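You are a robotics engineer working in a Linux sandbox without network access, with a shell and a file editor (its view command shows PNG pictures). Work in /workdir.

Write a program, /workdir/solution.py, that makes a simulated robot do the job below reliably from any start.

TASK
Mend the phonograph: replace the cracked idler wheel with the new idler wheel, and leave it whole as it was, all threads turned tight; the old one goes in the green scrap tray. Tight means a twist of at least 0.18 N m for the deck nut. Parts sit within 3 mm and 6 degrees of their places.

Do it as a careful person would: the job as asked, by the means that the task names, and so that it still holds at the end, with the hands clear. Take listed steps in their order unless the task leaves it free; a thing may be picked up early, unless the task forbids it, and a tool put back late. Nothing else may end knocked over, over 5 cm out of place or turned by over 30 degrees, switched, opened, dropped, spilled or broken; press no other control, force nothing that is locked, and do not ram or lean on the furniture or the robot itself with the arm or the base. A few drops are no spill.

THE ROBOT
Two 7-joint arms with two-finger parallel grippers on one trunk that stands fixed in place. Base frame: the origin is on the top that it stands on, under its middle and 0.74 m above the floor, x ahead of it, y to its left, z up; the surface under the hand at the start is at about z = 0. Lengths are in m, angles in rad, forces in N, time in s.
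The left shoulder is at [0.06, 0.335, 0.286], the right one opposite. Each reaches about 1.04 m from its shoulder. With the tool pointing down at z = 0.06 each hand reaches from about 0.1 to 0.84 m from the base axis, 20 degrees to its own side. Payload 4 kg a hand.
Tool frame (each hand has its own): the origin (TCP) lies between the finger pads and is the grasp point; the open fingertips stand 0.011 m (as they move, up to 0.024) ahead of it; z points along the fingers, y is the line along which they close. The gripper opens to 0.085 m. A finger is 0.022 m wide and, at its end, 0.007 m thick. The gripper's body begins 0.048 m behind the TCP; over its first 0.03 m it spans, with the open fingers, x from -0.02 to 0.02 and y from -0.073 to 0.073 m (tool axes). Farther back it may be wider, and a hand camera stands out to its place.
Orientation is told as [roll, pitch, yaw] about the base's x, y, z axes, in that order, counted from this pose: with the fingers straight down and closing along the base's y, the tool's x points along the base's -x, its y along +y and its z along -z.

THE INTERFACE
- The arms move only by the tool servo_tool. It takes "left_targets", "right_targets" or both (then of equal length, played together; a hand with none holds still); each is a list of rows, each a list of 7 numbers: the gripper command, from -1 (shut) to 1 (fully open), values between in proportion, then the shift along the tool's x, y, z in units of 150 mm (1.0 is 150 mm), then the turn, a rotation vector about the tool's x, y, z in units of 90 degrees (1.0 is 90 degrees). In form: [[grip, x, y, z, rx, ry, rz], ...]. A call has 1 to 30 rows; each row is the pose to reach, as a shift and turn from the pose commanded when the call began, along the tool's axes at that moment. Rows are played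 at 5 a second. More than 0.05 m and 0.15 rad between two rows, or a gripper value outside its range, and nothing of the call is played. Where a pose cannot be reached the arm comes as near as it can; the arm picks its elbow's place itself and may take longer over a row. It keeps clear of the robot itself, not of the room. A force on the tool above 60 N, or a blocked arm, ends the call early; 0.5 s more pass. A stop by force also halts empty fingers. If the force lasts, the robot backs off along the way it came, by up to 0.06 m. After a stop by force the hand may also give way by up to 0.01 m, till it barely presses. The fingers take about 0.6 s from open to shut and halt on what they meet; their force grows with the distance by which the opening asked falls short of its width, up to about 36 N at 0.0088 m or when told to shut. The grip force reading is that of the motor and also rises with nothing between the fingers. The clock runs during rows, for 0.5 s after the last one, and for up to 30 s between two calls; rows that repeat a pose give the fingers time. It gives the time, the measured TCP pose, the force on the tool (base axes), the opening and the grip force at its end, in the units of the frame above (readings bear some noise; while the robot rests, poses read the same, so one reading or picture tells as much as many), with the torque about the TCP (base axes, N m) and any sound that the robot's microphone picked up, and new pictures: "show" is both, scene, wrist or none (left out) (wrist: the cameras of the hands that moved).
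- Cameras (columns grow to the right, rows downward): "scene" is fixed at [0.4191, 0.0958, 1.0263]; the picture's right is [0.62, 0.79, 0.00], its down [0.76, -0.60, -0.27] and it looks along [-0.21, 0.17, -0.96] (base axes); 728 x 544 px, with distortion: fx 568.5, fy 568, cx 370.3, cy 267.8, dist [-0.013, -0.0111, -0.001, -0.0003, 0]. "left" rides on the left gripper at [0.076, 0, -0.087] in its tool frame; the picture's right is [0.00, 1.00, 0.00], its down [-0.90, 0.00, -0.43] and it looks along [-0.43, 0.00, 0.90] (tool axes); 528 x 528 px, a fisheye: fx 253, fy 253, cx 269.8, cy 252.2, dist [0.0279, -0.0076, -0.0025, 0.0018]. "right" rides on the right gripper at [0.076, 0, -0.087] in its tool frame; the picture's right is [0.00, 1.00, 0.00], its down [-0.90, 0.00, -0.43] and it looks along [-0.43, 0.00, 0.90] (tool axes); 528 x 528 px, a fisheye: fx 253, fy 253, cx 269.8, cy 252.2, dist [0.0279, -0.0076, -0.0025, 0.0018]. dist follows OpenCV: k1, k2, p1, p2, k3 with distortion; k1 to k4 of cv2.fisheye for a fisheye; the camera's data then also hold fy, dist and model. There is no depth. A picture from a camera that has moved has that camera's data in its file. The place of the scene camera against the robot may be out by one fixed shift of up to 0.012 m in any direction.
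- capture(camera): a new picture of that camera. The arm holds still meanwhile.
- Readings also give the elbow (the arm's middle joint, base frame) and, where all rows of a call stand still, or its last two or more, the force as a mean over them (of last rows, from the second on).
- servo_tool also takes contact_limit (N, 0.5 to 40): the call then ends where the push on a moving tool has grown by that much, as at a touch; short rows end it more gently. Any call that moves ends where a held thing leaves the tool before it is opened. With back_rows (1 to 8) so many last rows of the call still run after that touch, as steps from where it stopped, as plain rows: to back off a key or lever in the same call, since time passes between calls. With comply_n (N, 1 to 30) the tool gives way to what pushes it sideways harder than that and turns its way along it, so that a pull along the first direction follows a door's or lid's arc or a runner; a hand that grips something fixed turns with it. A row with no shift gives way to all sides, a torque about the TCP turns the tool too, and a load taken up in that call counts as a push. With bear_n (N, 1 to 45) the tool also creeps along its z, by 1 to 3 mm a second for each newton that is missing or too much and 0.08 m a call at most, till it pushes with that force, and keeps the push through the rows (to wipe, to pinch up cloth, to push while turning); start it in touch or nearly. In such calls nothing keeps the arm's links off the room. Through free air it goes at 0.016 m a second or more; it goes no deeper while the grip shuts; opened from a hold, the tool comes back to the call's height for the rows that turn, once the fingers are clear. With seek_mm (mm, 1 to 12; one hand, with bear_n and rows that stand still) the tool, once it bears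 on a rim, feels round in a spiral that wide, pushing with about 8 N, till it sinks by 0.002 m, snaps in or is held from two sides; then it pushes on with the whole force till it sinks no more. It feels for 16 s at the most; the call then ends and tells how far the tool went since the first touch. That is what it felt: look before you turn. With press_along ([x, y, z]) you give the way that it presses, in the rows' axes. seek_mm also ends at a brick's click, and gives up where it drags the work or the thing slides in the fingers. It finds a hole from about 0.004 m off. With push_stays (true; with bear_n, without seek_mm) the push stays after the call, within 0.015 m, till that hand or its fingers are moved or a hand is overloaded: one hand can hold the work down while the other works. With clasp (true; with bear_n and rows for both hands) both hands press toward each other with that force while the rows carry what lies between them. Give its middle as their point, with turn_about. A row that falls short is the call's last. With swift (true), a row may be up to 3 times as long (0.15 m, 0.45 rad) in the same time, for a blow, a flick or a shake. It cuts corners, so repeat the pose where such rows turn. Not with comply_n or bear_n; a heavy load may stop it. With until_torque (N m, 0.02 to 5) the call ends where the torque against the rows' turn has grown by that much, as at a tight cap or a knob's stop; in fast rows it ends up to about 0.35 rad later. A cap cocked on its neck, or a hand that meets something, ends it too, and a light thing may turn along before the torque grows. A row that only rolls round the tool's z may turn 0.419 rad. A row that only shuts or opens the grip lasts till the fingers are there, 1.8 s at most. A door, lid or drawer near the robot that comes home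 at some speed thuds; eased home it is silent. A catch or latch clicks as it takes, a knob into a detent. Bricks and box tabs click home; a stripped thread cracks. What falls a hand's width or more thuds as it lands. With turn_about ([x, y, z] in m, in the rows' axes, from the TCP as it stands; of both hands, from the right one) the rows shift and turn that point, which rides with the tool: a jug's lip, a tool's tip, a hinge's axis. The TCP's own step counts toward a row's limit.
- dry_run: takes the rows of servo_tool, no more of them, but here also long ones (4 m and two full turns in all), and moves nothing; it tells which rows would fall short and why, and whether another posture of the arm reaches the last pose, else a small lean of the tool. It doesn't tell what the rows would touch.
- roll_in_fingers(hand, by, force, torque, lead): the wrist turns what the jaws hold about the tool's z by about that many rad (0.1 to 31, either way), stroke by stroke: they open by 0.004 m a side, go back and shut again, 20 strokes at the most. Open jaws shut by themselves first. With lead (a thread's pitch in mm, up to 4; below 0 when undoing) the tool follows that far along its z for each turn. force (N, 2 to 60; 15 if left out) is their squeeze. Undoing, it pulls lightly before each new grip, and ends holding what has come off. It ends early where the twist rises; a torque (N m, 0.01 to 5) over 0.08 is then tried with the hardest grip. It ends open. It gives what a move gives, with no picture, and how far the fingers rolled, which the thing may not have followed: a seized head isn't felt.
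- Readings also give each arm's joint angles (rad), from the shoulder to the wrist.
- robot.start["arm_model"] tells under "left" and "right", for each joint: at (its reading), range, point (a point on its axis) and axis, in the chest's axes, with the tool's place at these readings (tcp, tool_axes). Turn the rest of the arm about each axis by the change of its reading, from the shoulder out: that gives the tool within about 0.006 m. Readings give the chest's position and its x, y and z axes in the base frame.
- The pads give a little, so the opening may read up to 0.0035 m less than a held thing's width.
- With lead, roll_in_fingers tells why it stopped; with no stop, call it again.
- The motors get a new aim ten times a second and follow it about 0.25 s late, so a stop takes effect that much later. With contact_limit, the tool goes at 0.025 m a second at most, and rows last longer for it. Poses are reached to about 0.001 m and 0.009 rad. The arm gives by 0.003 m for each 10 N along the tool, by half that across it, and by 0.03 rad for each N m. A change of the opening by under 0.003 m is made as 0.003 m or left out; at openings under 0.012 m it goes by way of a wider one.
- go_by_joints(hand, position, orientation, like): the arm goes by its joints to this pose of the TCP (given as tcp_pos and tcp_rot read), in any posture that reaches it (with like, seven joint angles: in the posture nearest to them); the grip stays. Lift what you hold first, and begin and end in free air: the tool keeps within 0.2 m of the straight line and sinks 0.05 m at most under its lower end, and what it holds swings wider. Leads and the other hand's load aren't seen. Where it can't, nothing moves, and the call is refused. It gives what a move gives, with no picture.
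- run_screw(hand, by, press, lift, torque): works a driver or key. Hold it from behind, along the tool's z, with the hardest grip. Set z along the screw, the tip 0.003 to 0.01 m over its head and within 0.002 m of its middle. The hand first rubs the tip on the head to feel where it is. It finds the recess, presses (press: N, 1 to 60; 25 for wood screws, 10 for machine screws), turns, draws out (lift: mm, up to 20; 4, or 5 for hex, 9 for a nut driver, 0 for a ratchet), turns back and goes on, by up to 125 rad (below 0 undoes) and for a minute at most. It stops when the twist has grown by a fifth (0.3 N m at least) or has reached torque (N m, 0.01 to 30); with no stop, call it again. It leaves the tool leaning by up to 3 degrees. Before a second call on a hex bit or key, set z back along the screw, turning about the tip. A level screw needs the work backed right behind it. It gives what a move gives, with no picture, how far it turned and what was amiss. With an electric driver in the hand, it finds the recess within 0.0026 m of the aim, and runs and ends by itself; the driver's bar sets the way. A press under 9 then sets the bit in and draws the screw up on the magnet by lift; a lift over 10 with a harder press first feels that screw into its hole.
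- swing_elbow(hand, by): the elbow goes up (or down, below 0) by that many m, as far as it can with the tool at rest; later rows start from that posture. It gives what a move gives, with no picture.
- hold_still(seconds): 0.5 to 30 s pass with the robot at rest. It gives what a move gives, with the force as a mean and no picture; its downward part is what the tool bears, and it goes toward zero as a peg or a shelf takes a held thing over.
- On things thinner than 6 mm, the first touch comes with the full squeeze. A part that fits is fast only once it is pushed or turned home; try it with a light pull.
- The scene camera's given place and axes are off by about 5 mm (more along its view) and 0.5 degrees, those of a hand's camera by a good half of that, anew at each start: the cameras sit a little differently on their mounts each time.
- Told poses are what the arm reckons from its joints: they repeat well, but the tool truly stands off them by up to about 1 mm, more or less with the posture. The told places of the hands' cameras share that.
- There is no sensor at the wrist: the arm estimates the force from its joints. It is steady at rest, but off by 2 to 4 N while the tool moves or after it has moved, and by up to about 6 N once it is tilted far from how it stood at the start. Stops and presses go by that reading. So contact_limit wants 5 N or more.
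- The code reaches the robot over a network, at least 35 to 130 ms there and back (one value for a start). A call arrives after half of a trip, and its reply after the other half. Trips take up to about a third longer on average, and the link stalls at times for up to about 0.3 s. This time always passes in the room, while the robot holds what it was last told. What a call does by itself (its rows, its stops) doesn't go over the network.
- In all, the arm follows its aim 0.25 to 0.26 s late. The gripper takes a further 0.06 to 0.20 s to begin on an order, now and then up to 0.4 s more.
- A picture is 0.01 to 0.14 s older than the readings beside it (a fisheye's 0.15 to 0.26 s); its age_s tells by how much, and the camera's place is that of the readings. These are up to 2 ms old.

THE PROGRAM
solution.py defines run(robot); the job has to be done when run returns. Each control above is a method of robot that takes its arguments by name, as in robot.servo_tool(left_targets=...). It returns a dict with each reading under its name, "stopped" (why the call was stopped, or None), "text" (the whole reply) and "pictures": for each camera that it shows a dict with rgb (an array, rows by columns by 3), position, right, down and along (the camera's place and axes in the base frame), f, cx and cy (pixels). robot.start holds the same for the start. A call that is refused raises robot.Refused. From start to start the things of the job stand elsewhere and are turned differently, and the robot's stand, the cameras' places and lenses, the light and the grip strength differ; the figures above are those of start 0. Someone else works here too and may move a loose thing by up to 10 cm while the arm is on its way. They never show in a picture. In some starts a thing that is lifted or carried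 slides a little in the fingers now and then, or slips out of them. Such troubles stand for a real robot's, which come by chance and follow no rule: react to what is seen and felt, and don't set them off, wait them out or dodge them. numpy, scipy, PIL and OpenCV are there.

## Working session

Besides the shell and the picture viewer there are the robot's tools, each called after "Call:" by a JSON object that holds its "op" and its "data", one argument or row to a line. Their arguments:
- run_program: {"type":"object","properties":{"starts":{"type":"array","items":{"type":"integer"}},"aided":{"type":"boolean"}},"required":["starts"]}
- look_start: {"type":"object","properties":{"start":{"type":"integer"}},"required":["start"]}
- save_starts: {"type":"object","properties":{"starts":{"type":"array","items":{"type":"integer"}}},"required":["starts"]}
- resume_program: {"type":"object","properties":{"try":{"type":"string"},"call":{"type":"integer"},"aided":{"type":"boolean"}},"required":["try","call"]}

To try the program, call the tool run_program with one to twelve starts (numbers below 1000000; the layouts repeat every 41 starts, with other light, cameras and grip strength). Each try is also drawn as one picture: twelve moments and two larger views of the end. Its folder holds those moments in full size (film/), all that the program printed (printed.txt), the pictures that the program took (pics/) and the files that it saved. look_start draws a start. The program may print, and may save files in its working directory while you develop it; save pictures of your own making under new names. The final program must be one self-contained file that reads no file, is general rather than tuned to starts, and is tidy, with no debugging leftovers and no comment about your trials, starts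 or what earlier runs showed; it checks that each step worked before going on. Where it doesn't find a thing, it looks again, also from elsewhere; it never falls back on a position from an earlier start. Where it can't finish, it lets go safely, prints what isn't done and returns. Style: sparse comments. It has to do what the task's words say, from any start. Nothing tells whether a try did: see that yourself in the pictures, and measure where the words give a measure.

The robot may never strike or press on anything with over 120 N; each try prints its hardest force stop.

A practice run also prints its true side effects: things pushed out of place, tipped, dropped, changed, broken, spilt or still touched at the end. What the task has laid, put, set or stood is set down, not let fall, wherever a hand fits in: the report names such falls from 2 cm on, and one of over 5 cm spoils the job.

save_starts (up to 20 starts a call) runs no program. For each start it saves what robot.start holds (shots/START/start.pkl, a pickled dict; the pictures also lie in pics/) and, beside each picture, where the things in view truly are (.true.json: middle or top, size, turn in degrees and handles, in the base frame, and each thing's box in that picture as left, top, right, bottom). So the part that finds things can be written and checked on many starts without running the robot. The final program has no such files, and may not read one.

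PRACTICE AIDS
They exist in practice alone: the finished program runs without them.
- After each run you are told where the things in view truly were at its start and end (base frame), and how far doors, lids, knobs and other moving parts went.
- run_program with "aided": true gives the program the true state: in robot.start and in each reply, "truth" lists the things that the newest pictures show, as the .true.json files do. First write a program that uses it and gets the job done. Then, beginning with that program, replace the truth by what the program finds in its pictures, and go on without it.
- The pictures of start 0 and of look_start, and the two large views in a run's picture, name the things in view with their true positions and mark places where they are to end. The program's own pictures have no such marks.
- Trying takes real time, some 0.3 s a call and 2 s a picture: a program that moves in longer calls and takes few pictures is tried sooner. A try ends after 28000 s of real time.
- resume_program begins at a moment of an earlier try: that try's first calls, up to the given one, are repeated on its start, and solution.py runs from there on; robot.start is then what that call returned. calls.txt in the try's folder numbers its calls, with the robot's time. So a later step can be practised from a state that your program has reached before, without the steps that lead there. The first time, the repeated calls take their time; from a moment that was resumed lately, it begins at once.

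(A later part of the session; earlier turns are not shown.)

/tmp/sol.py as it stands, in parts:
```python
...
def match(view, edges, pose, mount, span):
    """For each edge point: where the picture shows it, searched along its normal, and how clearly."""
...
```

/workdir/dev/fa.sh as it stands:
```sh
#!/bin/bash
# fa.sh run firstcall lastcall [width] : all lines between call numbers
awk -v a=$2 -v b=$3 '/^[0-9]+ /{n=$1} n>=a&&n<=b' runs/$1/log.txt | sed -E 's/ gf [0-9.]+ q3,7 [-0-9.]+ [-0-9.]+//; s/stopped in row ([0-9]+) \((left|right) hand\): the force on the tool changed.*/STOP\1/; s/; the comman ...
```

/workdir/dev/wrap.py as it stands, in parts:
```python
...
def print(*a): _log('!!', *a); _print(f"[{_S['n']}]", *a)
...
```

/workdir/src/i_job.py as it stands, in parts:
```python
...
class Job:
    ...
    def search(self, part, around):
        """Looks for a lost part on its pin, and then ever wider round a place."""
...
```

```bash
cd /workdir && cat > dev/ins.py <<'EOF'
import sys,glob,re
for f in sorted(glob.glob(f'runs/{sys.argv[1]}_*/log.txt')):
    out=[];n=0;cur=None
    for l in open(f):
        if 'fit/look' in l: n=0;cur={};stage=1
        elif cur is not None:
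            if l.startswith('   fit') and 'fit' not in cur: m=re.search(r'fit (.*) moved (\[.*?\]).*sup ([\d.]+)',l); cur['fit']=m.group(2)[:-4]+m.group(3); cur['name']=m.group(1).split()[0][:4]
            if l.startswith('   held'): m=re.search(r'est-true (\[.*?\]).*tilt (\d+)',l); cur['held']=m and m.group(1)+('T'+m.group(2) if int(m.group(2))>1 else '')
            if 'thread_on/shift' in l and 'stopped' in l: n+=1
            if l.startswith('   on pin') or l.startswith('!!'):
                m=re.search(r'foot-seat (\[.*?\]) case-true (.*)',l)
                if n!=1 or len(sys.argv)>2 or not m or 'T' in (cur.get('held') or ''): out.append(f"   {cur['name']} x{n} fit{cur['fit']} held{cur.get('held')} "+(f"end{m.group(1)} case{m.group(2)}" if m else l[17:60].strip()))
                cur=None
    print(f.split('/')[1]); print('\n'.join(re.sub(r' +',' ',o) for o in out))
EOF
python dev/ins.py 018 | grep -v '^$'; dev/fa.sh 018_start4 50 64 | grep -v settle; dev/fa.sh 018_start23 400 420 | grep -v "settle\|sweep"
```

```text
018_start1
 new x0 fit[0.3 0.3 0.95 held[-0. -0.9 -0.1] end[-0.2 -0.2 0. ] case
 adap x18 fit[ 0.2 -0. 0.98 held[-0.5 -0.6 -0. ] the adaptor ring does not go onto its pin.
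018_start10
 rear x6 fit[-0.2 -0. 0.94 held[-0.1 0.3 -0.1] end[-1.1 -0.8 6.1] case[0.3 0.8]
 plat x6 fit[-0.2 0.2 0.55 held[-0.1 0.1 1.9] end[-0.9 -0.8 1.3] case[0.1 0.7]
018_start16
 rear x5 fit[-0.1 -0.2 1.0 held[-0.2 0.3 -0. ] end[-1.6 1. 5.8] case[-0.1 0.4]
018_start21
018_start23
 rear x5 fit[-0.2 -0. 0.97 held[ 0.2 -0.4 -0.3] end[-0.7 -0.8 6. ] case[-0.3 -0.3]
018_start26
 keep x0 fit[ 0.2 -0.3 0.48 held[-0.3 1. 0.1] end[ 0. -0.7 0.8] case
018_start29
018_start3
 adap x6 fit[-0. 0.1 1.0 held[0.1 0.3 0.8] end[-0.3 -0.8 0.5] case[0.3 0.1]
 spin x0 fit[ 0.1 -0.1 0.64 held[ 0.3 0.7 -0.2] end[0.6 0.6 1.6] case[0. 0.5]
018_start34
018_start38
 keep x0 fit[0. 0.4 0.36 held[ 0.4 -0. -0.3] end[-0. -0.5 1. ] case
 adap x18 fit[ 0.3 -0.3 1.0 held[ 0.2 -0.1 -0. ] the adaptor ring does not go onto its pin.
018_start4
 rear x5 fit[-0.4 0.3 0.97 held[0. 0.6 0.2] end[-0.8 -0.4 5.9] case[-0.2 0.2]
018_start9
 new x4 fit[0.1 1.6 0.99 held[-0.7 -0.5 0. ] end[-0.2 -1.6 1.1] case
 keep x6 fit[-0.4 0.6 0.44 held[-1.3 0.5 0.1] end[-0.2 -1.6 1. ] case
 fron x5 fit[-0.6 0.2 0.71 held[-0.8 0.2 0.4] end[-0.9 -0.5 6.1] case[-0.2 -0. ]
 plat x6 fit[0.3 0. 1.0 held[ 0. 0.3 -0.2] end[-0.8 -1.2 -0.2] case[-0.8 0.3]
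50 117.1 take/sight_part/look
   refine 1 moved [0.1 0.2 0. ] -0.01 sup 0.88 
56 124.4 take/seize/shift r 5 [0.5019,-0.0641,0.1041] [0.002,-0.002,-2.525] F [1.7,0.4,1.0] Tz 0.13 w 0.052 
57 126.0 take/grip r 1 [0.502,-0.0641,0.1044] [0.002,-0.002,-2.527] F [1.6,0.3,1.1] Tz 0.13 w 0.0368 
58 127.6 take/lift/shift r 5 [0.5026,-0.0645,0.128] [0.002,-0.002,-2.527] F [0.0,-1.1,-0.5] Tz 0.03 w 0.0368 
59 130.6 set_down/go r 12 [0.6966,-0.0937,0.0407] [-0.003,0.003,-2.789] F [-0.5,-1.9,-0.2] Tz 0.18 w 0.0368 
60 133.3 set_down/shift r 10 [0.6975,-0.0934,0.0231] [-0.002,0.002,-2.789] F [-1.1,-1.9,5.5] Tz 0.14 w 0.0368 
!! Trying again: the adaptor ring does not stand on the table.
61 139.5 recover/set_down/go r 27 [0.1865,0.2506,0.0398] [0.002,0.002,-2.787] F [1.3,-0.8,1.0] Tz 0.05 w 0.0368 
62 142.3 recover/set_down/shift r 10 [0.1865,0.2509,0.0229] [0.002,0.002,-2.787] F [1.5,-0.7,1.1] Tz -0.01 w 0.0368 STOP10
63 143.4 recover/set_down/let_go/grip r 1 [0.1865,0.2509,0.0227] [0.002,0.002,-2.787] F [1.4,-0.6,0.7] Tz 0.0 w 0.052 
64 144.4 recover/set_down/let_go/shift r 2 [0.1863,0.2506,0.0478] [0.002,0.002,-2.785] F [-0.2,-0.8,-1.1] Tz -0.06 w 0.052 
## PLAN adaptor ring table -> table right lean 0 turn 45 [ 0.22  0.28  0.   -3.61]
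400 866.9 take/sight_part/look
   fit platter moved [-0.3  0.2  0. ] 0.0 sup 1.0 est-true [0.3 0.1 0. ] yaw 0.2 tilt 0
406 874.1 take/seize/shift r 5 [0.7153,-0.1611,0.0415] [0.005,-0.004,-3.134] F [-0.8,-1.0,-1.0] Tz 0.03 w 0.0378 
407 875.4 take/grip r 1 [0.7153,-0.161,0.0418] [0.005,-0.004,3.14] F [-0.5,-1.4,0.3] Tz 0.01 w 0.023 
408 876.5 take/lift/shift r 2 [0.7151,-0.161,0.0477] [0.005,-0.004,3.14] F [0.2,-1.2,-3.7] Tz -0.04 w 0.023 
409 878.4 fit/go r 14 [0.6238,-0.1139,0.1641] [0.002,0.003,-2.993] F [-0.4,-2.0,0.1] Tz 0.12 w 0.0 heard: thud | stopped in row 7 (right hand): the held thing left the to
!! Trying again: the platter is no longer in the hand.
410 879.4 recover/grip r 1 [0.6237,-0.1139,0.1641] [0.0,0.003,-2.993] F [-1.1,-1.6,0.4] Tz 0.08 w 0.0122 
411 880.6 recover/shift r 3 [0.6244,-0.1137,0.1895] [0.0,0.005,-2.993] F [-0.2,-0.9,0.4] Tz -0.01 w 0.0122 
412 882.4 recover/search/views_of/go r 5 [0.6045,-0.1141,0.1802] [0.002,0.002,-2.768] F [0.0,-0.8,-0.7] Tz -0.1 w 0.0851 
413 882.4 recover/search/views_of/look
   fit platter moved [ 2.8 -2.8  0. ] 0.0 sup 0.0 est-true [-208.5   58.5   62. ] yaw 22.8 tilt 0
   fit platter moved [ 0.1 -2.3  0. ] 0.0 sup 1.0 est-true [-0.  -0.3  0. ] yaw 8.5 tilt 0
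   fit platter moved [-13.1  -6.9   0. ] 0.0 sup 0.24 est-true [-111.    37.7    4. ] yaw 8.5 tilt 0
   fit platter moved [-12.4 -16.1   0. ] 0.0 sup 0.15 est-true [-115.3   65.9   16. ] yaw 8.5 tilt 0
   fit platter moved [-14.7   0.    0. ] 0.0 sup 0.0 est-true [-207.6   84.6   21. ] yaw 8.5 tilt 0
   fit platter moved [ 15.  -11.5   0. ] 0.0 sup 0.27 est-true [-193.   -49.5   55. ] yaw 8.5 tilt 0
   fit platter moved [-15.3  10.1   0. ] 0.0 sup 0.15 est-true [-192.8   78.1   59. ] yaw 8.5 tilt 0
   fit platter moved [14.8  8.2  0. ] 0.0 sup 0.13 est-true [-193.1   70.3   78. ] yaw 8.5 tilt 0
## PLAN platter seat -> seat right lean 0 turn 15 [ 0.46 -0.07  0.06 -3.01]
414 885.4 preview/go r 7 [0.461,-0.0694,0.1741] [0.0,0.003,-2.745] F [-0.6,-1.3,-0.4] Tz 0.08 w 0.0851 
415 885.4 preview/look
   refine 1 moved [-0.2 -0.2  0. ] 0.04 sup 0.94 
416 888.4 take/go r 11 [0.6724,-0.1312,0.0924] [0.004,0.002,-2.99] F [0.3,-2.5,-0.2] Tz 0.09 w 0.0378 
417 888.4 take/sight_part/look
   fit platter moved [0.2 0.2 0. ] 0.0 sup 1.0 est-true [ 0.2 -0.1  0. ] yaw 8.5 tilt 0
```

```bash
cd /workdir && cat > dev/pr.py <<'EOF'
import sys,re
run,a,b=sys.argv[1],int(sys.argv[2]),int(sys.argv[3]); last=None; o=[]; p0=None
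for l in open(f'runs/{run}/log.txt'):
    m=re.match(r'(\d+) [\d.]+ (\S+) [lr] (\d+) \[(.*?)\] \[(.*?)\] F \[(.*?)\]',l)
    if not m or not a<=int(m.group(1))<=b: continue
    p=[float(x)*1e3 for x in m.group(4).split(',')]; r=[float(x)*1e3 for x in m.group(5).split(',')]
    if 'thread_on/shift' in m.group(2) and 'stopped' in l:
        p0=p0 or last
        o.append(f"{m.group(1)}:({last[0]-p0[0]:.1f},{last[1]-p0[1]:.1f})>({p[0]-p0[0]:.1f},{p[1]-p0[1]:.1f}) z{p[2]:.1f} r({r[0]:.0f},{r[1]:.0f})")
    last=p
print(run,p0,' | '.join(o))
EOF
grep -n "fit/look" runs/018_start1/log.txt | tail -3;  grep -n "fit/look" runs/018_start38/log.txt | tail -4; python dev/pr.py 018_start1 385 515; python dev/pr.py 018_start38 510 700; dev/fa.sh 018_start38 655 700 | grep -v "settle\|/go"
```

```text
477:392 824.9 fit/look
592:501 943.0 fit/look
618:520 968.7 fit/look
625:542 957.0 fit/look
732:643 1072.6 fit/look
754:658 1094.8 fit/look
794:691 1143.3 fit/look
018_start1 [378.40000000000003, -238.1, 126.3] 396:(0.0,0.0)>(-0.1,0.1) z122.5 r(-4,3) | 403:(1.6,-0.1)>(0.9,0.2) z122.5 r(5,1) | 406:(0.8,1.1)>(1.0,1.0) z122.4 r(5,2) | 413:(-0.1,2.2)>(0.2,2.0) z122.6 r(-3,2) | 420:(-1.6,0.4)>(-1.2,-0.3) z122.6 r(-3,1) | 427:(-0.4,-0.4)>(-0.3,-0.2) z122.7 r(2,-9) | 430:(0.3,-0.8)>(0.4,-1.3) z122.6 r(0,0) | 433:(2.2,0.4)>(2.6,0.7) z122.4 r(0,2) | 437:(2.4,1.6)>(2.7,1.6) z122.5 r(0,2) | 443:(0.9,2.6)>(0.9,2.7) z122.4 r(0,2) | 446:(-0.5,2.6)>(0.1,2.5) z122.5 r(0,2) | 453:(-2.2,1.7)>(-2.0,1.6) z122.3 r(0,0) | 460:(-2.8,0.5)>(-2.7,1.1) z122.3 r(0,-2) | 467:(-1.7,-0.7)>(-1.4,-0.2) z122.3 r(0,-2) | 474:(-0.7,-1.3)>(-0.8,-1.4) z122.2 r(0,0) | 478:(-0.3,-2.1)>(0.2,-2.2) z122.3 r(0,0) | 482:(0.9,-2.3)>(1.9,-1.6) z122.5 r(0,0) | 487:(2.2,-1.2)>(1.8,-0.9) z122.4 r(0,0) | 506:(0.1,-0.2)>(0.3,-0.3) z103.8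 r(5,-2)
018_start38 [187.6, -106.2, 151.2] 531:(0.0,0.0)>(-0.2,-0.7) z104.2 r(-2,5) | 548:(0.0,-0.6)>(0.5,-1.4) z121.6 r(0,-2) | 551:(1.1,-1.0)>(1.2,-1.0) z122.2 r(0,0) | 555:(0.9,0.2)>(0.8,0.0) z122.0 r(0,0) | 562:(-0.7,0.5)>(-0.7,0.3) z122.1 r(0,0) | 565:(-1.5,-1.0)>(-1.4,-1.0) z122.2 r(0,0) | 572:(-0.8,-2.1)>(-0.4,-2.3) z122.2 r(0,0) | 575:(0.5,-2.2)>(0.4,-1.5) z121.4 r(0,0) | 579:(2.3,-1.1)>(2.4,-1.2) z121.9 r(-1,0) | 582:(2.0,0.2)>(2.1,0.0) z122.3 r(0,2) | 589:(1.0,1.6)>(1.5,0.7) z122.0 r(0,2) | 592:(-0.3,1.6)>(-0.8,1.2) z122.2 r(0,0) | 599:(-2.0,0.5)>(-2.1,0.6) z122.1 r(0,-2) | 602:(-1.9,-0.2)>(-1.6,0.0) z122.0 r(0,0) | 605:(-2.4,-1.7)>(-2.5,-1.6) z121.9 r(0,0) | 612:(-0.6,-3.0)>(-0.5,-3.2) z121.9 r(0,0) | 615:(-0.5,-3.1)>(-0.4,-3.3) z121.9 r(0,0) | 622:(1.1,-2.5)>(1.6,-3.3) z122.0 r(0,0) | 626:(1.9,-2.3)>(2.1,-1.9) z121.9 r(0,0) | 648:(0.0,0.1)>(-0.4,0.2) z103.4 r(1,0) | 664:(-0.1,0.2)>(-0.4,-1.1) z123.6 r(0,0) | 697:(-0.9,-0.1)>(-1.0,-0.2) z123.3 r(2,0)
655 1090.8 take/grip l 1 [0.3259,-0.274,0.0257] [-0.002,0.0,2.231] F [-1.4,0.3,0.9] Tz 0.09 w 0.0288 
656 1091.8 take/lift/shift l 2 [0.3259,-0.2733,0.0317] [-0.002,-0.002,2.231] F [-1.5,2.0,-0.9] Tz -0.09 w 0.0288 
658 1094.8 fit/look
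   fit spindle cap moved [ 0.1 -0.5  0. ] 0.0 sup 0.73 est-true [ 0.4 -0.5  0.3] yaw -0.1 tilt 0
   held est-true [ 0.3 -0.1  0.3] yaw -10.0 tilt 0 toolx [ 0.42 -0.91]
   refine 1 moved [-0.3  0.   0. ] 0.0 sup 0.83 
664 1103.0 fit/thread_on/shift l 9 [0.1872,-0.1073,0.1236] [0.0,0.0,2.005] F [-2.1,0.1,0.6] Tz 0.12 w 0.0288 STOP9
   on pin spindle cap foot-seat [-0.1 -0.6  2.4] case-true [ 0.2 -0.3]
665 1104.3 fit/press_home/shift l 4 [0.1874,-0.1072,0.1235] [0.002,0.004,2.004] F [-3.1,-0.2,5.9] Tz 0.13 w 0.0288 
666 1105.7 fit/press_home/shift l 4 [0.1874,-0.1074,0.1235] [0.0,0.003,2.006] F [-2.4,2.0,11.9] Tz 0.13 w 0.0288 
667 1107.1 fit/press_home/shift l 4 [0.1875,-0.1078,0.1233] [0.0,0.005,2.006] F [-2.9,4.0,17.8] Tz 0.14 w 0.0288 
668 1108.5 fit/press_home/shift l 4 [0.1875,-0.1078,0.1231] [0.002,0.005,2.004] F [-4.4,5.5,23.9] Tz 0.16 w 0.0288 
669 1109.9 fit/press_home/shift l 4 [0.1876,-0.1082,0.1211] [0.001,0.009,2.004] F [-4.6,3.5,25.1] Tz 0.15 w 0.0288 
670 1111.2 fit/press_home/shift l 4 [0.1877,-0.1087,0.1183] [0.001,0.009,2.004] F [-4.2,2.3,25.3] Tz 0.11 w 0.0288 
671 1112.6 fit/press_home/shift l 4 [0.1877,-0.1088,0.1175] [0.0,0.009,2.005] F [-4.5,4.4,30.6] Tz 0.2 w 0.0288 
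672 1114.0 fit/press_home/shift l 4 [0.1877,-0.109,0.1174] [-0.002,0.007,2.005] F [-4.8,5.7,37.3] Tz 0.14 w 0.0288 
673 1115.4 fit/press_home/shift l 4 [0.1877,-0.109,0.1174] [-0.002,0.009,2.005] F [-4.1,5.8,42.4] Tz 0.14 w 0.0288 
674 1116.8 fit/press_home/shift l 4 [0.1876,-0.1091,0.1173] [-0.003,0.007,2.005] F [-4.5,7.5,48.1] Tz 0.13 w 0.0288 
675 1119.1 fit/press_home l 9 [0.1876,-0.1087,0.1174] [0.0,0.002,2.006] F [-1.8,-1.4,3.3] Tz 0.04 w 0.0288 
!! Trying again: the spindle cap does not snap home.
677 1125.3 recover/set_down/shift l 10 [0.4281,-0.0453,0.0235] [-0.002,0.0,2.594] F [-1.4,1.4,0.3] Tz 0.07 w 0.0288 STOP10
678 1126.3 recover/set_down/let_go/grip l 1 [0.4281,-0.0454,0.0233] [-0.002,0.0,2.594] F [-1.1,1.1,-0.2] Tz 0.08 w 0.042 
679 1127.4 recover/set_down/let_go/shift l 2 [0.4279,-0.045,0.047] [-0.002,0.0,2.594] F [-1.2,-0.5,-0.8] Tz -0.13 w 0.042 
## PLAN spindle cap seat -> seat left lean 0 turn 105 [ 0.19 -0.11  0.1   0.17]
681 1130.2 take/sight_part/look
   fit spindle cap moved [-0.4  0.8  0. ] 0.0 sup 1.0 est-true [0.4 0.7 0. ] yaw 4.6 tilt 0
687 1137.5 take/seize/shift l 5 [0.427,-0.0441,0.0254] [-0.002,-0.002,2.594] F [-1.9,0.8,-0.9] Tz 0.1 w 0.042 
688 1139.1 take/grip l 1 [0.427,-0.0441,0.0256] [-0.002,0.0,2.594] F [-2.2,0.8,-0.8] Tz 0.11 w 0.0288 
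689 1140.1 take/lift/shift l 2 [0.427,-0.0443,0.032] [-0.002,0.0,2.594] F [-1.0,-1.6,-0.2] Tz -0.1 w 0.0288 
691 1143.3 fit/look
   fit spindle cap moved [-0.2  0.1  0. ] 0.0 sup 0.73 est-true [ 0.1 -0.4 -0.1] yaw 5.0 tilt 0
   held est-true [ 0.4 -0.5 -0.1] yaw -5.0 tilt 0 toolx [ 0.42 -0.91]
   refine 1 moved [0.1 0.1 0. ] 0.01 sup 0.84 
697 1151.5 fit/thread_on/shift l 9 [0.1866,-0.1064,0.1233] [0.002,0.0,2.007] F [-2.1,-0.8,0.9] Tz -0.06 w 0.0288 STOP9
   on pin spindle cap foot-seat [-0.5 -0.6  1.9] case-true [ 0.2 -0.3]
698 1153.0 fit/press_home/shift l 4 [0.1866,-0.1066,0.1232] [0.002,0.002,2.007] F [-2.5,-0.1,6.5] Tz 0.0 w 0.0288 
699 1154.3 fit/press_home/shift l 4 [0.1867,-0.1069,0.1231] [0.002,0.005,2.007] F [-2.4,0.0,11.7] Tz 0.03 w 0.0288 
700 1155.7 fit/press_home/shift l 4 [0.1869,-0.1074,0.123] [0.0,0.005,2.007] F [-2.9,2.5,18.0] Tz 0.01 w 0.0288 
```

```bash
cd /workdir; ls; ls src dev; wc -l src/*; cat src/a_head.py src/b_arm.py src/c_vision.py src/d_things.py
```

```text
dev
lay.py
pics
runs
shots
solution.py
src
start0
tab.py
dev:
base.py
e1.py
e10.py
e11.py
e12.py
e2.py
e3.py
e4.py
e5.py
e6.py
e7.py
e8.py
e9.py
ed.py
fa.sh
fl.sh
ins.py
k1.py
k2.py
k3.py
k4.py
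k5.py
k6.py
kin.py
lib.py
m3.pkl
map0.pkl
map1.pkl
map10.pkl
map11.pkl
map12.pkl
map13.pkl
map14.pkl
map15.pkl
map16.pkl
map17.pkl
map18.pkl
map19.pkl
map2.pkl
map20.pkl
map21.pkl
map22.pkl
map23.pkl
map24.pkl
map25.pkl
map26.pkl
map27.pkl
map28.pkl
map29.pkl
map3.pkl
map30.pkl
map31.pkl
map32.pkl
map33.pkl
map34.pkl
map35.pkl
map36.pkl
map37.pkl
map38.pkl
map39.pkl
map4.pkl
map40.pkl
map5.pkl
map6.pkl
map7.pkl
map8.pkl
map9.pkl
mk.sh
mounts.pkl
p1.py
p2.py
pr.py
reg.py
t1.py
t2.py
t3.py
t4.py
t5.py
t6.py
t7.py
t8.py
v1.py
v2.py
v3.py
v4.py
v5.py
v6.py
v7.py
vis.py
world.py
wrap.py
x_torque.py

src:
a_head.py
b_arm.py
c_vision.py
d_things.py
e_bench.py
f_plan.py
g_motion.py
h_find.py
i_job.py
   60 src/a_head.py
   45 src/b_arm.py
  239 src/c_vision.py
  114 src/d_things.py
  192 src/e_bench.py
  190 src/f_plan.py
  106 src/g_motion.py
   70 src/h_find.py
  479 src/i_job.py
 1495 total
"""Replaces the idler wheel of a phonograph: strips it, swaps the wheel and builds it up again."""
from dataclasses import dataclass, field
from itertools import product

import cv2
import numpy as np
from scipy import ndimage
from scipy.optimize import least_squares
from scipy.spatial.transform import Rotation

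UP = np.array([0.0, 0.0, 1.0])
FLIP = np.diag([-1.0, 1.0, -1.0])
HANDS = ("left", "right")


class Trouble(Exception):
    """A step that cannot be done."""


class Mishap(Trouble):
    """A step that went wrong and is worth another try."""


def wrap(angle):
    return (angle + np.pi) % (2 * np.pi) - np.pi


def ramp(value, low, high):
    return np.clip((value - low) / (high - low), 0, 1)


def turn(axis, angle):
    angle = np.asarray(angle, float)
    c, s = np.cos(angle), np.sin(angle)
    i, j = (axis + 1) % 3, (axis + 2) % 3
    m = np.zeros(angle.shape + (3, 3))
    m[..., axis, axis] = 1
    m[..., i, i], m[..., i, j], m[..., j, i], m[..., j, j] = c, -s, s, c
    return m


def carry(pose, points):
    """Takes points from the frame of a pose [x, y, z, yaw] to the base frame."""
    return pose[:3] + np.asarray(points, float) @ turn(2, pose[3]).T


def lattice(*axes):
    return np.stack(np.meshgrid(*axes, indexing="ij"), -1).reshape(-1, len(axes))


def hoop(radius, z, count=12):
    angle = np.arange(count) * 2 * np.pi / count
    return np.stack([radius * np.cos(angle), radius * np.sin(angle), np.full(count, z)], 1)


def frame(half_x, half_y, z, count=5):
    share = np.linspace(-0.85, 0.85, count)
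    return np.vstack([lattice(share * half_x, [-half_y, half_y], [z]), lattice([-half_x, half_x], share * half_y, [z])])


# ---------------------------------------------------------------- arm and hand

SHOULDER = {"left": np.array([0.06, 0.33, 0.286]), "right": np.array([0.06, -0.33, 0.286])}
UPPER_ARM, FOREARM, WRIST = 0.4208, 0.3143, 0.3095
JOINT_SIGN = {"left": np.array([-1, 1, 1, 1, 1, 1, 1]), "right": np.array([1, 1, -1, 1, -1, 1, -1])}
FULL_OPENING = 0.085
CAMERA_PLACE = np.array([0.076, 0.0, -0.087])


def forward(hand, joints):
    """TCP, tool axes, elbow and wrist for these joint angles."""
    q = np.asarray(joints, float) * JOINT_SIGN[hand]
    r = turn(2, q[..., 0]) @ turn(1, q[..., 1])
    elbow = SHOULDER[hand] + UPPER_ARM * r[..., 2]
    r = r @ turn(2, q[..., 2]) @ turn(1, q[..., 3])
    wrist = elbow + FOREARM * r[..., 2]
    r = r @ turn(2, q[..., 4]) @ turn(1, q[..., 5]) @ turn(2, q[..., 6] + np.pi)
    return wrist + WRIST * r[..., 2], r, elbow, wrist


def inverse(hand, pos, rot):
    """Joint angles of the posture with the highest elbow."""
    d = pos - WRIST * rot[..., 2] - SHOULDER[hand]
    span = np.linalg.norm(d, axis=-1)
    azimuth = np.arctan2(d[..., 1], d[..., 0])
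    bend = np.arccos(np.clip((span**2 - UPPER_ARM**2 - FOREARM**2) / (2 * UPPER_ARM * FOREARM), -1, 1))
    lift = np.arccos(d[..., 2] / span) - np.arctan2(FOREARM * np.sin(bend), UPPER_ARM + FOREARM * np.cos(bend))
    m = np.swapaxes(turn(2, azimuth) @ turn(1, lift + bend), -1, -2) @ rot @ turn(2, np.pi)
    q5 = np.arctan2(m[..., 1, 2], m[..., 0, 2])
    q6 = np.arccos(np.clip(m[..., 2, 2], -1, 1))
    m = np.swapaxes(turn(2, q5) @ turn(1, q6), -1, -2) @ m
    q7 = np.arctan2(m[..., 1, 0], m[..., 0, 0])
    return np.stack([azimuth, lift, 0 * lift, bend, q5, q6, q7], -1) * JOINT_SIGN[hand]


def tool_axes(yaw, lean):
    """Fingers down, turned about the vertical by yaw and leant about their closing line."""
    return turn(2, yaw) @ FLIP @ turn(1, lean)


def fingertip(opening):
    """How far the fingertips stand ahead of the TCP."""
    return np.sqrt(0.0571**2 - (opening / 2 - 0.005) ** 2) - 0.0325


# ---------------------------------------------------------------- pictures


class View:
    """A picture with its camera. The mount is a shift and a turn that correct the camera's told place."""

    def __init__(self, picture, mount=None):
        self.lens = picture
        self.rgb = picture["rgb"].astype(np.float32)
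        axes = np.stack([picture[key] for key in ("right", "down", "along")], 1)
        self.told = np.asarray(picture["position"], float), Rotation.from_matrix(axes).as_matrix()
        self.mount = np.zeros(6) if mount is None else mount
        self.fisheye = picture.get("model") == "fisheye"
        self.free = np.zeros(self.rgb.shape[:2], np.uint8)
        self.free[4:-4, 4:-4] = 1
        if self.fisheye:
            v, u = np.indices(self.free.shape)
            self.free[np.hypot(u - picture["cx"], v - picture["cy"]) > 1.04 * picture["f"]] = 0
        self.tones = None

    def camera(self, mount=None):
        mount = self.mount if mount is None else mount
        position, axes = self.told
        return position + axes @ mount[:3], axes @ Rotation.from_rotvec(mount[3:]).as_matrix()

    def project(self, points, mount=None):
        position, axes = self.camera(mount)
        x, y, z = np.moveaxis((points - position) @ axes, -1, 0)
        lens = self.lens
        k = lens.get("dist", np.zeros(5))
        if self.fisheye:
            r = np.hypot(x, y) + 1e-12
            t = np.minimum(np.arctan2(r, z), 1.6)
            gain = t * np.polyval([*k[3::-1], 1], t * t) / r
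            u, v = x * gain, y * gain
        else:
            a, b = (np.clip(w / np.maximum(z, 1e-6), -1, 1) for w in (x, y))
            r2 = a * a + b * b
            gain = np.polyval([k[4], k[1], k[0], 1], r2)
            u = a * gain + 2 * k[2] * a * b + k[3] * (r2 + 2 * a * a)
            v = b * gain + k[2] * (r2 + 2 * b * b) + 2 * k[3] * a * b
        return np.stack([lens["f"] * u + lens["cx"], lens.get("fy", lens["f"]) * v + lens["cy"]], -1)

    def hide(self, points, margin=4):
        hull = cv2.convexHull(np.round(self.project(points)).astype(np.int32))
        cv2.fillConvexPoly(self.free, hull, 0)
        cv2.polylines(self.free, [hull], True, 0, 2 * margin)

    def hide_hand(self, pos, rot, opening):
        tip, inner = fingertip(opening), opening / 2
        pad = lattice([-0.011, 0.011], [inner, inner + 0.008], [tip, tip - 0.038])
        link = np.vstack([lattice([-0.014, 0.014], [inner, inner + 0.017], [tip - 0.031]),
                          lattice([-0.02, 0.02], [inner + 0.008, inner + 0.032], [tip - 0.046]),
                          lattice([-0.02, 0.02], [0.0, 0.07], [-0.07])])
        for shape in (pad, link):
            for side in (1, -1):
                self.hide(pos + shape * [1, side, 1] @ rot.T)
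        self.free[int(self.project(pos + rot @ [-0.02, 0, -0.045])[1]):] = 0

    @staticmethod
    def read(image, pixels, order=cv2.INTER_LINEAR):
        flat = pixels.reshape(-1, pixels.shape[-2], 2).astype(np.float32)
        return cv2.remap(image, flat, None, order).reshape(pixels.shape[:-1] + image.shape[2:])

    def sees(self, pixels):
        return self.read(self.free, pixels, cv2.INTER_NEAREST) > 0

    def tone(self, name):
        """How much each pixel is of this colour, from 0 to 1. The table's wood sets the white and the light."""
        if self.tones is None:
            red, light, blue = np.moveaxis(np.log(cv2.GaussianBlur(self.rgb, (0, 0), 0.6) + 4), -1, 0)
            warmth, tint = red - blue, 2 * light - red - blue
            table = self.project(lattice(np.linspace(0, 0.65, 66), np.linspace(-0.6, 0.6, 121), [0.0]))
            w, t, g = (self.read(m, table)[self.sees(table)] for m in (warmth, tint, light))
            woody = (w > 0.2) & (w < 0.8) & (abs(t - 0.03) < 0.13)
            if woody.sum() > 30:
                woody &= w > np.percentile(w[woody], 80) - 0.12
                usual = [np.median(m[woody]) for m in (w, t, g)]
            else:
                usual = [0.45, 0.03, 4.9]
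            warmth, tint, light = warmth - usual[0], tint - usual[1], light - usual[2]
            untinted = ramp(abs(tint), 0.25, 0.12)
            plain = ramp(warmth, -0.12, -0.24) * untinted
            self.tones = {
                "wood": ramp(warmth, -0.22, -0.12) * ramp(warmth, 0.45, 0.3) * ramp(abs(tint), 0.16, 0.09),
                "table": ramp(warmth, -0.15, -0.07) * ramp(warmth, 0.4, 0.25) * ramp(abs(tint), 0.16, 0.09),
                "plain": plain,
                "pale": plain * ramp(light, -0.05, 0.25),
                "dark": ramp(light, -0.1, -0.5) * ramp(warmth, 0.0, -0.15),
                "red": ramp(tint, -0.2, -0.4) * ramp(warmth, -0.1, 0.1),
                "green": ramp(tint, 0.3, 0.6) * ramp(warmth, -0.05, -0.25),
                "yellow": ramp(tint, 0.1, 0.25) * ramp(warmth, -0.2, 0.0),
                "blue": ramp(warmth, -0.75, -1.0),
            }
        if name.startswith("not "):
            return 1 - self.tones[name[4:]]
        return self.tones[name]


def top_view(views, tone, points, unseen):
    """The mean tone at these points, over the views that show them."""
    total, count = 0.05 * unseen, 0.05
    for view in views:
        pixels = view.project(points)
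        seen = view.sees(pixels)
        total, count = total + seen * view.read(view.tone(tone), pixels), count + seen
    return (total / count).astype(np.float32)


def floor_grid(centre, cells, step):
    axis = np.arange(-cells, cells + 1) * step
    return (lattice(axis, axis, [0.0]) + [*centre[:2], 0]).reshape(len(axis), len(axis), 3)


def sweep(views, pattern, centre, reach, step, yaws=(0.0,), allowed=None):
    """The pose on the table at which the pattern's points best show their tones, and its score from 0 to 1."""
    inner = int(reach / step)
    rim = int(max(np.hypot(*points[:, :2].T).max() for _, points in pattern) / step) + 2
    grid = floor_grid(centre, inner + rim, step)
    maps = {(tone, z): top_view(views, tone, grid + z * UP, 0.4) for tone, points in pattern for z in set(points[:, 2])}
    size = 2 * inner + 1
    places = grid[rim:-rim, rim:-rim]
    best = None, 0.0
    for yaw in yaws:
        score = 1.0 if allowed is None else allowed(places, yaw)
        for tone, points in pattern:
            cells = np.round(points @ turn(2, yaw).T / step).astype(int) + rim
            score = score * sum(maps[tone, z][i:i + size, j:j + size] for (i, j, _), z in zip(cells, points[:, 2])) / len(points)
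        peak = np.unravel_index(np.argmax(score), score.shape)
        value = score[peak] ** (1 / len(pattern))
        if value > best[1]:
            plateau = (score > 0.97 * score[peak]) & (np.linalg.norm(places - places[peak], axis=-1) < 6 * step)
            best = np.array([*places[plateau].mean(0), yaw]), value
    return best


# An edge is a row of: x, y, outward normal (2), its height where that side faces the camera and
# where it faces away (NaN: not to be seen), and the colour step from outside to inside (3).
ANY_STEP = np.zeros(3)
LIGHTER = np.array([0.3, 0.65, 0.7])
DARKER = -np.full(3, 0.58)
GREYER = np.array([-0.85, -0.2, 0.45])
YELLOWER = np.array([0.4, 0.4, -0.8])
REDDER = np.array([0.5, -0.8, -0.3])


def circle(radius, near, far, step, centre=(0.0, 0.0)):
    normals = hoop(1.0, 0.0, int(np.clip(radius * 2500, 16, 90)))[:, :2]
    return np.hstack([centre + radius * normals, normals, np.tile([near, far, *step], (len(normals), 1))])


def rectangle(x_range, y_range, near, far, step):
    rows = []
    for axis, (own, other) in enumerate([(x_range, y_range), (y_range, x_range)]):
        for level, sign in zip(own, (-1, 1)):
            for along in np.linspace(other[0] + 0.006, other[1] - 0.006, 36):
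                rows.append([*np.roll([level, along], axis), *np.roll([sign, 0], axis), near, far, *step])
    return np.array(rows)


def facing(view, edges, pose, mount=None):
    """The edge points that this view shows: local place, normal in the picture and colour step."""
    eye = (view.camera(mount)[0] - pose[:3]) @ turn(2, pose[3])
    near = np.sum(edges[:, 2:4] * (eye[:2] - edges[:, :2]), 1) > 0
    points = np.c_[edges[:, :2], np.where(near, edges[:, 4], edges[:, 5])]
    keep = ~np.isnan(points[:, 2])
    points, edges = points[keep], edges[keep]
    pixels = view.project(carry(pose, points), mount)
    along = view.project(carry(pose, points + 1e-4 * np.c_[-edges[:, 3], edges[:, 2], 0 * points[:, 2]]), mount) - pixels
    normals = along[:, ::-1] * [-1, 1] / np.linalg.norm(along, axis=1, keepdims=True)
    keep = view.sees(pixels)
    return points[keep], normals[keep], edges[keep, 6:]


def contrast(slopes, steps):
    return np.where(steps.any(-1), -np.sum(slopes * steps, -1), 0.8 * np.linalg.norm(slopes, axis=-1))


def snap(view, edges, pose, reach, step, turns=(0.0,)):
    """The pose nearby at which the edges meet the most contrast."""
    points, normals, steps = facing(view, edges, pose)
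    if len(points) < 8:
        return pose
    smooth = cv2.GaussianBlur(view.rgb, (0, 0), 1.0)
    slopes = [cv2.Sobel(smooth, cv2.CV_32F, *way, scale=0.125) * view.free[..., None] for way in ((1, 0), (0, 1))]
    shifts = floor_grid((0, 0), int(reach / step), step).reshape(-1, 3)
    scores = []
    for angle in turns:
        pixels = view.project(carry(pose + [0, 0, 0, angle], points) + shifts[:, None])
        slope = sum(view.read(slopes[i], pixels) * normals[:, i, None] for i in (0, 1))
        scores.append(np.tanh(contrast(slope, steps) / 12).mean(1))
    i, j = np.unravel_index(np.argmax(scores), (len(turns), len(shifts)))
    return pose + [*shifts[j], turns[i]]


def match(view, edges, pose, mount, span):
    """For each edge point: where the picture shows it, searched along its normal, and how clearly."""
    points, normals, steps = facing(view, edges, pose, mount)
    if len(points) == 0:
        return points, normals, np.zeros((0, 2)), np.zeros(0)
    pixels = view.project(carry(pose, points), mount)
    offsets = np.arange(-span - 2, span + 2.01, 0.25)
    profile = view.read(view.rgb, pixels[:, None] + offsets[:, None] * normals[:, None])
    slope = contrast(4 * ndimage.gaussian_filter1d(profile, 2.5, axis=1, order=1, mode="nearest"), steps[:, None])
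    peak = 8 + np.argmax((slope * np.exp(-0.5 * (offsets / span) ** 2))[:, 8:-8], 1)
    window = np.clip(slope - 0.4 * slope[np.arange(len(peak)), peak, None], 0, None)
    window *= abs(np.arange(len(offsets)) - peak[:, None]) <= 7
    shift = window @ offsets / (window.sum(1) + 1e-9)
    found = pixels + shift[:, None] * normals
    return points, normals, found, ramp(slope[np.arange(len(peak)), peak], 2, 10) * view.sees(found)


def refine(views, edges, pose, pose_spread, mount_spread=None, spans=(3, 2, 1.5)):
    """Fits the pose, and the camera's mount if asked. Also gives the share of edge points that agree."""
    spread = np.r_[pose_spread, np.zeros(6) if mount_spread is None else mount_spread]
    loose = spread > 0
    prior = np.r_[pose, views[0].mount]
    state = prior.copy()

    def unpack(values):
        full = prior.copy()
        full[loose] += values * spread[loose]
        return full

    def misses(full):
        return np.concatenate([np.sum((view.project(carry(full[:4], points), full[4:]) - found) * normals, 1)
                               for view, (points, normals, found, _) in zip(views, matches)])

    for span in spans:
        matches = [match(view, edges, state[:4], state[4:], span) for view in views]
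        clarity = np.concatenate([m[3] for m in matches])
        if clarity.sum() < 6:
            return pose, views[0].mount, 0.0
        fit = least_squares(lambda v: np.r_[misses(unpack(v)) * clarity, 0.7 * v], (state - prior)[loose] / spread[loose],
                            loss="soft_l1" if span > 2 else "cauchy", f_scale=0.5, max_nfev=20)
        state = unpack(fit.x)
    return state[:4], state[4:], float(np.mean((abs(misses(state)) < 1.0) & (clarity > 0.2)))


# ---------------------------------------------------------------- the things
# The case's frame lies on the table under the spindle, with x toward the tonearm.

HIDDEN = np.nan
ORIGIN = np.zeros(4)
ALL_YAWS = np.radians(np.arange(-180, 180, 4))
STUDS = [(-0.087, 0.077), (0.087, -0.077)]
PIN = (0.053, 0.0)
TRAY_FLOOR = 0.004
PITCH, THREAD = 0.001, 0.006
STUD_HEIGHT = 0.0165


def sheet(across, up):
    """Points on the leaflet's sloping page; up runs from 0 at its foot to 1 at its top."""
    return np.array([[x, -0.0965 + 0.16 * s, round(0.265 * s, 3)] for x, s in lattice(across, up)])


CASE_PATTERN = [
    ("red", lattice([0.113, 0.12, 0.153], np.linspace(-0.09, 0.09, 7), [0.055])),
    ("plain", lattice(np.linspace(-0.085, 0.075, 5), np.linspace(-0.075, 0.075, 4), [0.06])),
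    ("not plain", frame(0.116, 0.106, 0.06)),
    ("not red", lattice([0.175], np.linspace(-0.09, 0.09, 5), [0.0])),
]
TRAY_PATTERN = [("green", frame(0.044, 0.044, 0.02)), ("not green", frame(0.058, 0.058, 0.02))]
LEAFLET_PATTERN = [
    ("pale", sheet([-0.2, 0.2], [0.04, 0.25, 0.5, 0.75, 0.96])),
    ("plain", sheet(np.linspace(-0.18, 0.18, 7), [0.04, 0.96])),
    ("not wood", sheet(np.linspace(-0.16, 0.16, 5), [0.25, 0.5, 0.75])),
    ("not plain", sheet(np.linspace(-0.18, 0.18, 5), [-0.05, 1.06])),
    *(("wood", sheet([side], [0.1, 0.25, 0.5, 0.75, 0.96])) for side in (-0.23, 0.23)),
]
CASE_OUTSIDE = rectangle((-0.11, 0.16), (-0.1, 0.1), 0.0, 0.053, REDDER)
CASE_INSIDE = rectangle((-0.0986, 0.0986), (-0.0888, 0.0888), 0.055, 0.0212, LIGHTER)


@dataclass(eq=False)
class Part:
    name: str
    seat: tuple             # its foot in the case's frame
    radius: float
    slab: float             # height of its widest piece
    height: float
    width: float            # across the place where it is gripped
    hold: float             # the fingertips above its foot
    entry: float            # height above the seat at which it meets its pin
    edges: np.ndarray       # those that show where it lies loose
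    seated_edges: np.ndarray
    pattern: list
    fastening: str = "none"
    half: tuple = (0.0, 0.0)
    pose: np.ndarray = None
    seated: bool = True
    berth: np.ndarray = None
    undone: float = 0.0
    failed: list = field(default_factory=list)

    @property
    def is_plate(self):
        return self.half[0] > 0

    @property
    def screwed_on(self):
        return self.seated and self.fastening == "thread"

    @property
    def opening(self):
        return self.width + 0.014

    def outline(self):
        return frame(*self.half, 0.0, 9) * 1.04 if self.is_plate else hoop(self.radius, 0.0, 20)


def make_parts():
    none = np.zeros((0, 9))
    cap = circle(0.0144, 0.0, 0.0122, GREYER)
    ring = np.vstack([circle(0.019, 0.0, 0.016, YELLOWER), circle(0.0123, 0.016, 0.016, DARKER)])
    mat = circle(0.0808, 0.0158, 0.0158, DARKER)
    platter = np.vstack([mat, circle(0.0121, 0.034, 0.034, LIGHTER), circle(0.0038, 0.034, 0.034, DARKER)])
    nut = np.vstack([circle(0.0123, 0.0048, 0.015, YELLOWER), circle(0.0031, 0.015, 0.015, DARKER)])
    plate = rectangle((-0.105, 0.105), (-0.095, 0.095), 0.0, 0.004, LIGHTER)
    deck = np.vstack([plate, circle(0.0046, 0.0175, 0.0175, DARKER)])
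    keeper = np.vstack([circle(0.0078, 0.0097, 0.0097, ANY_STEP), circle(0.0079, 0.0, HIDDEN, ANY_STEP)])
    disc = circle(0.0168, 0.0068, 0.0068, LIGHTER)
    hub = np.vstack([disc, circle(0.0078, 0.0068, 0.018, YELLOWER), circle(0.0032, 0.018, 0.018, DARKER)])

    def spot(tone, radius, z, clear):
        return [(tone, hoop(radius, z)), ("wood", hoop(clear, 0.0))]

    wheel = dict(seat=(*PIN, 0.025), radius=0.024, slab=0.007, height=0.018, width=0.0156, hold=0.0095, entry=0.0246,
                 seated_edges=disc)
    parts = [
        Part("spindle cap", (0, 0, 0.096), 0.0145, 0.015, 0.015, 0.0284, 0.002, 0.0095, cap, none,
             spot("plain", 0.009, 0.008, 0.028), "snap"),
        Part("adaptor ring", (0, 0, 0.078), 0.019, 0.016, 0.016, 0.0373, 0.003, 0.018, ring,
             circle(0.019, 0.0, HIDDEN, YELLOWER), spot("yellow", 0.016, 0.016, 0.036)),
        Part("platter", (0, 0, 0.062), 0.085, 0.016, 0.034, 0.0238, 0.018, 0.0435, platter, mat,
             spot("plain", 0.072, 0.016, 0.102)),
        *(Part(name, (*stud, 0.059), 0.013, 0.015, 0.015, 0.025, 0.003, 0.012, nut, nut,
               spot("yellow", 0.008, 0.012, 0.026), "thread") for name, stud in zip(("rear nut", "front nut"), STUDS)),
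        Part("deck plate", (0, 0, 0.055), 0.0, 0.004, 0.018, 0.0352, 0.006, 0.0505, deck, plate,
             [("not wood", frame(0.097, 0.087, 0.004)), ("pale", hoop(0.05, 0.004)), ("wood", frame(0.114, 0.104, 0.004))],
             half=(0.105, 0.095)),
        Part("keeper cap", (*PIN, 0.0435), 0.008, 0.01, 0.01, 0.0158, 0.002, 0.006, keeper, none,
             spot("pale", 0.004, 0.009, 0.017), "snap"),
        Part("old wheel", edges=hub, **wheel,
             pattern=[("pale", hoop(0.013, 0.007)), ("yellow", hoop(0.005, 0.014)), ("not plain", hoop(0.021, 0.007))]),
        Part("new wheel", edges=np.vstack([hub, circle(0.0238, 0.0, 0.007, GREYER)]), seated=False, **wheel,
             pattern=[("dark", hoop(0.0205, 0.007)), ("pale", hoop(0.013, 0.007)), ("yellow", hoop(0.003, 0.012)),
                      ("wood", hoop(0.036, 0.0))]),
    ]
    return {part.name: part for part in parts}
```

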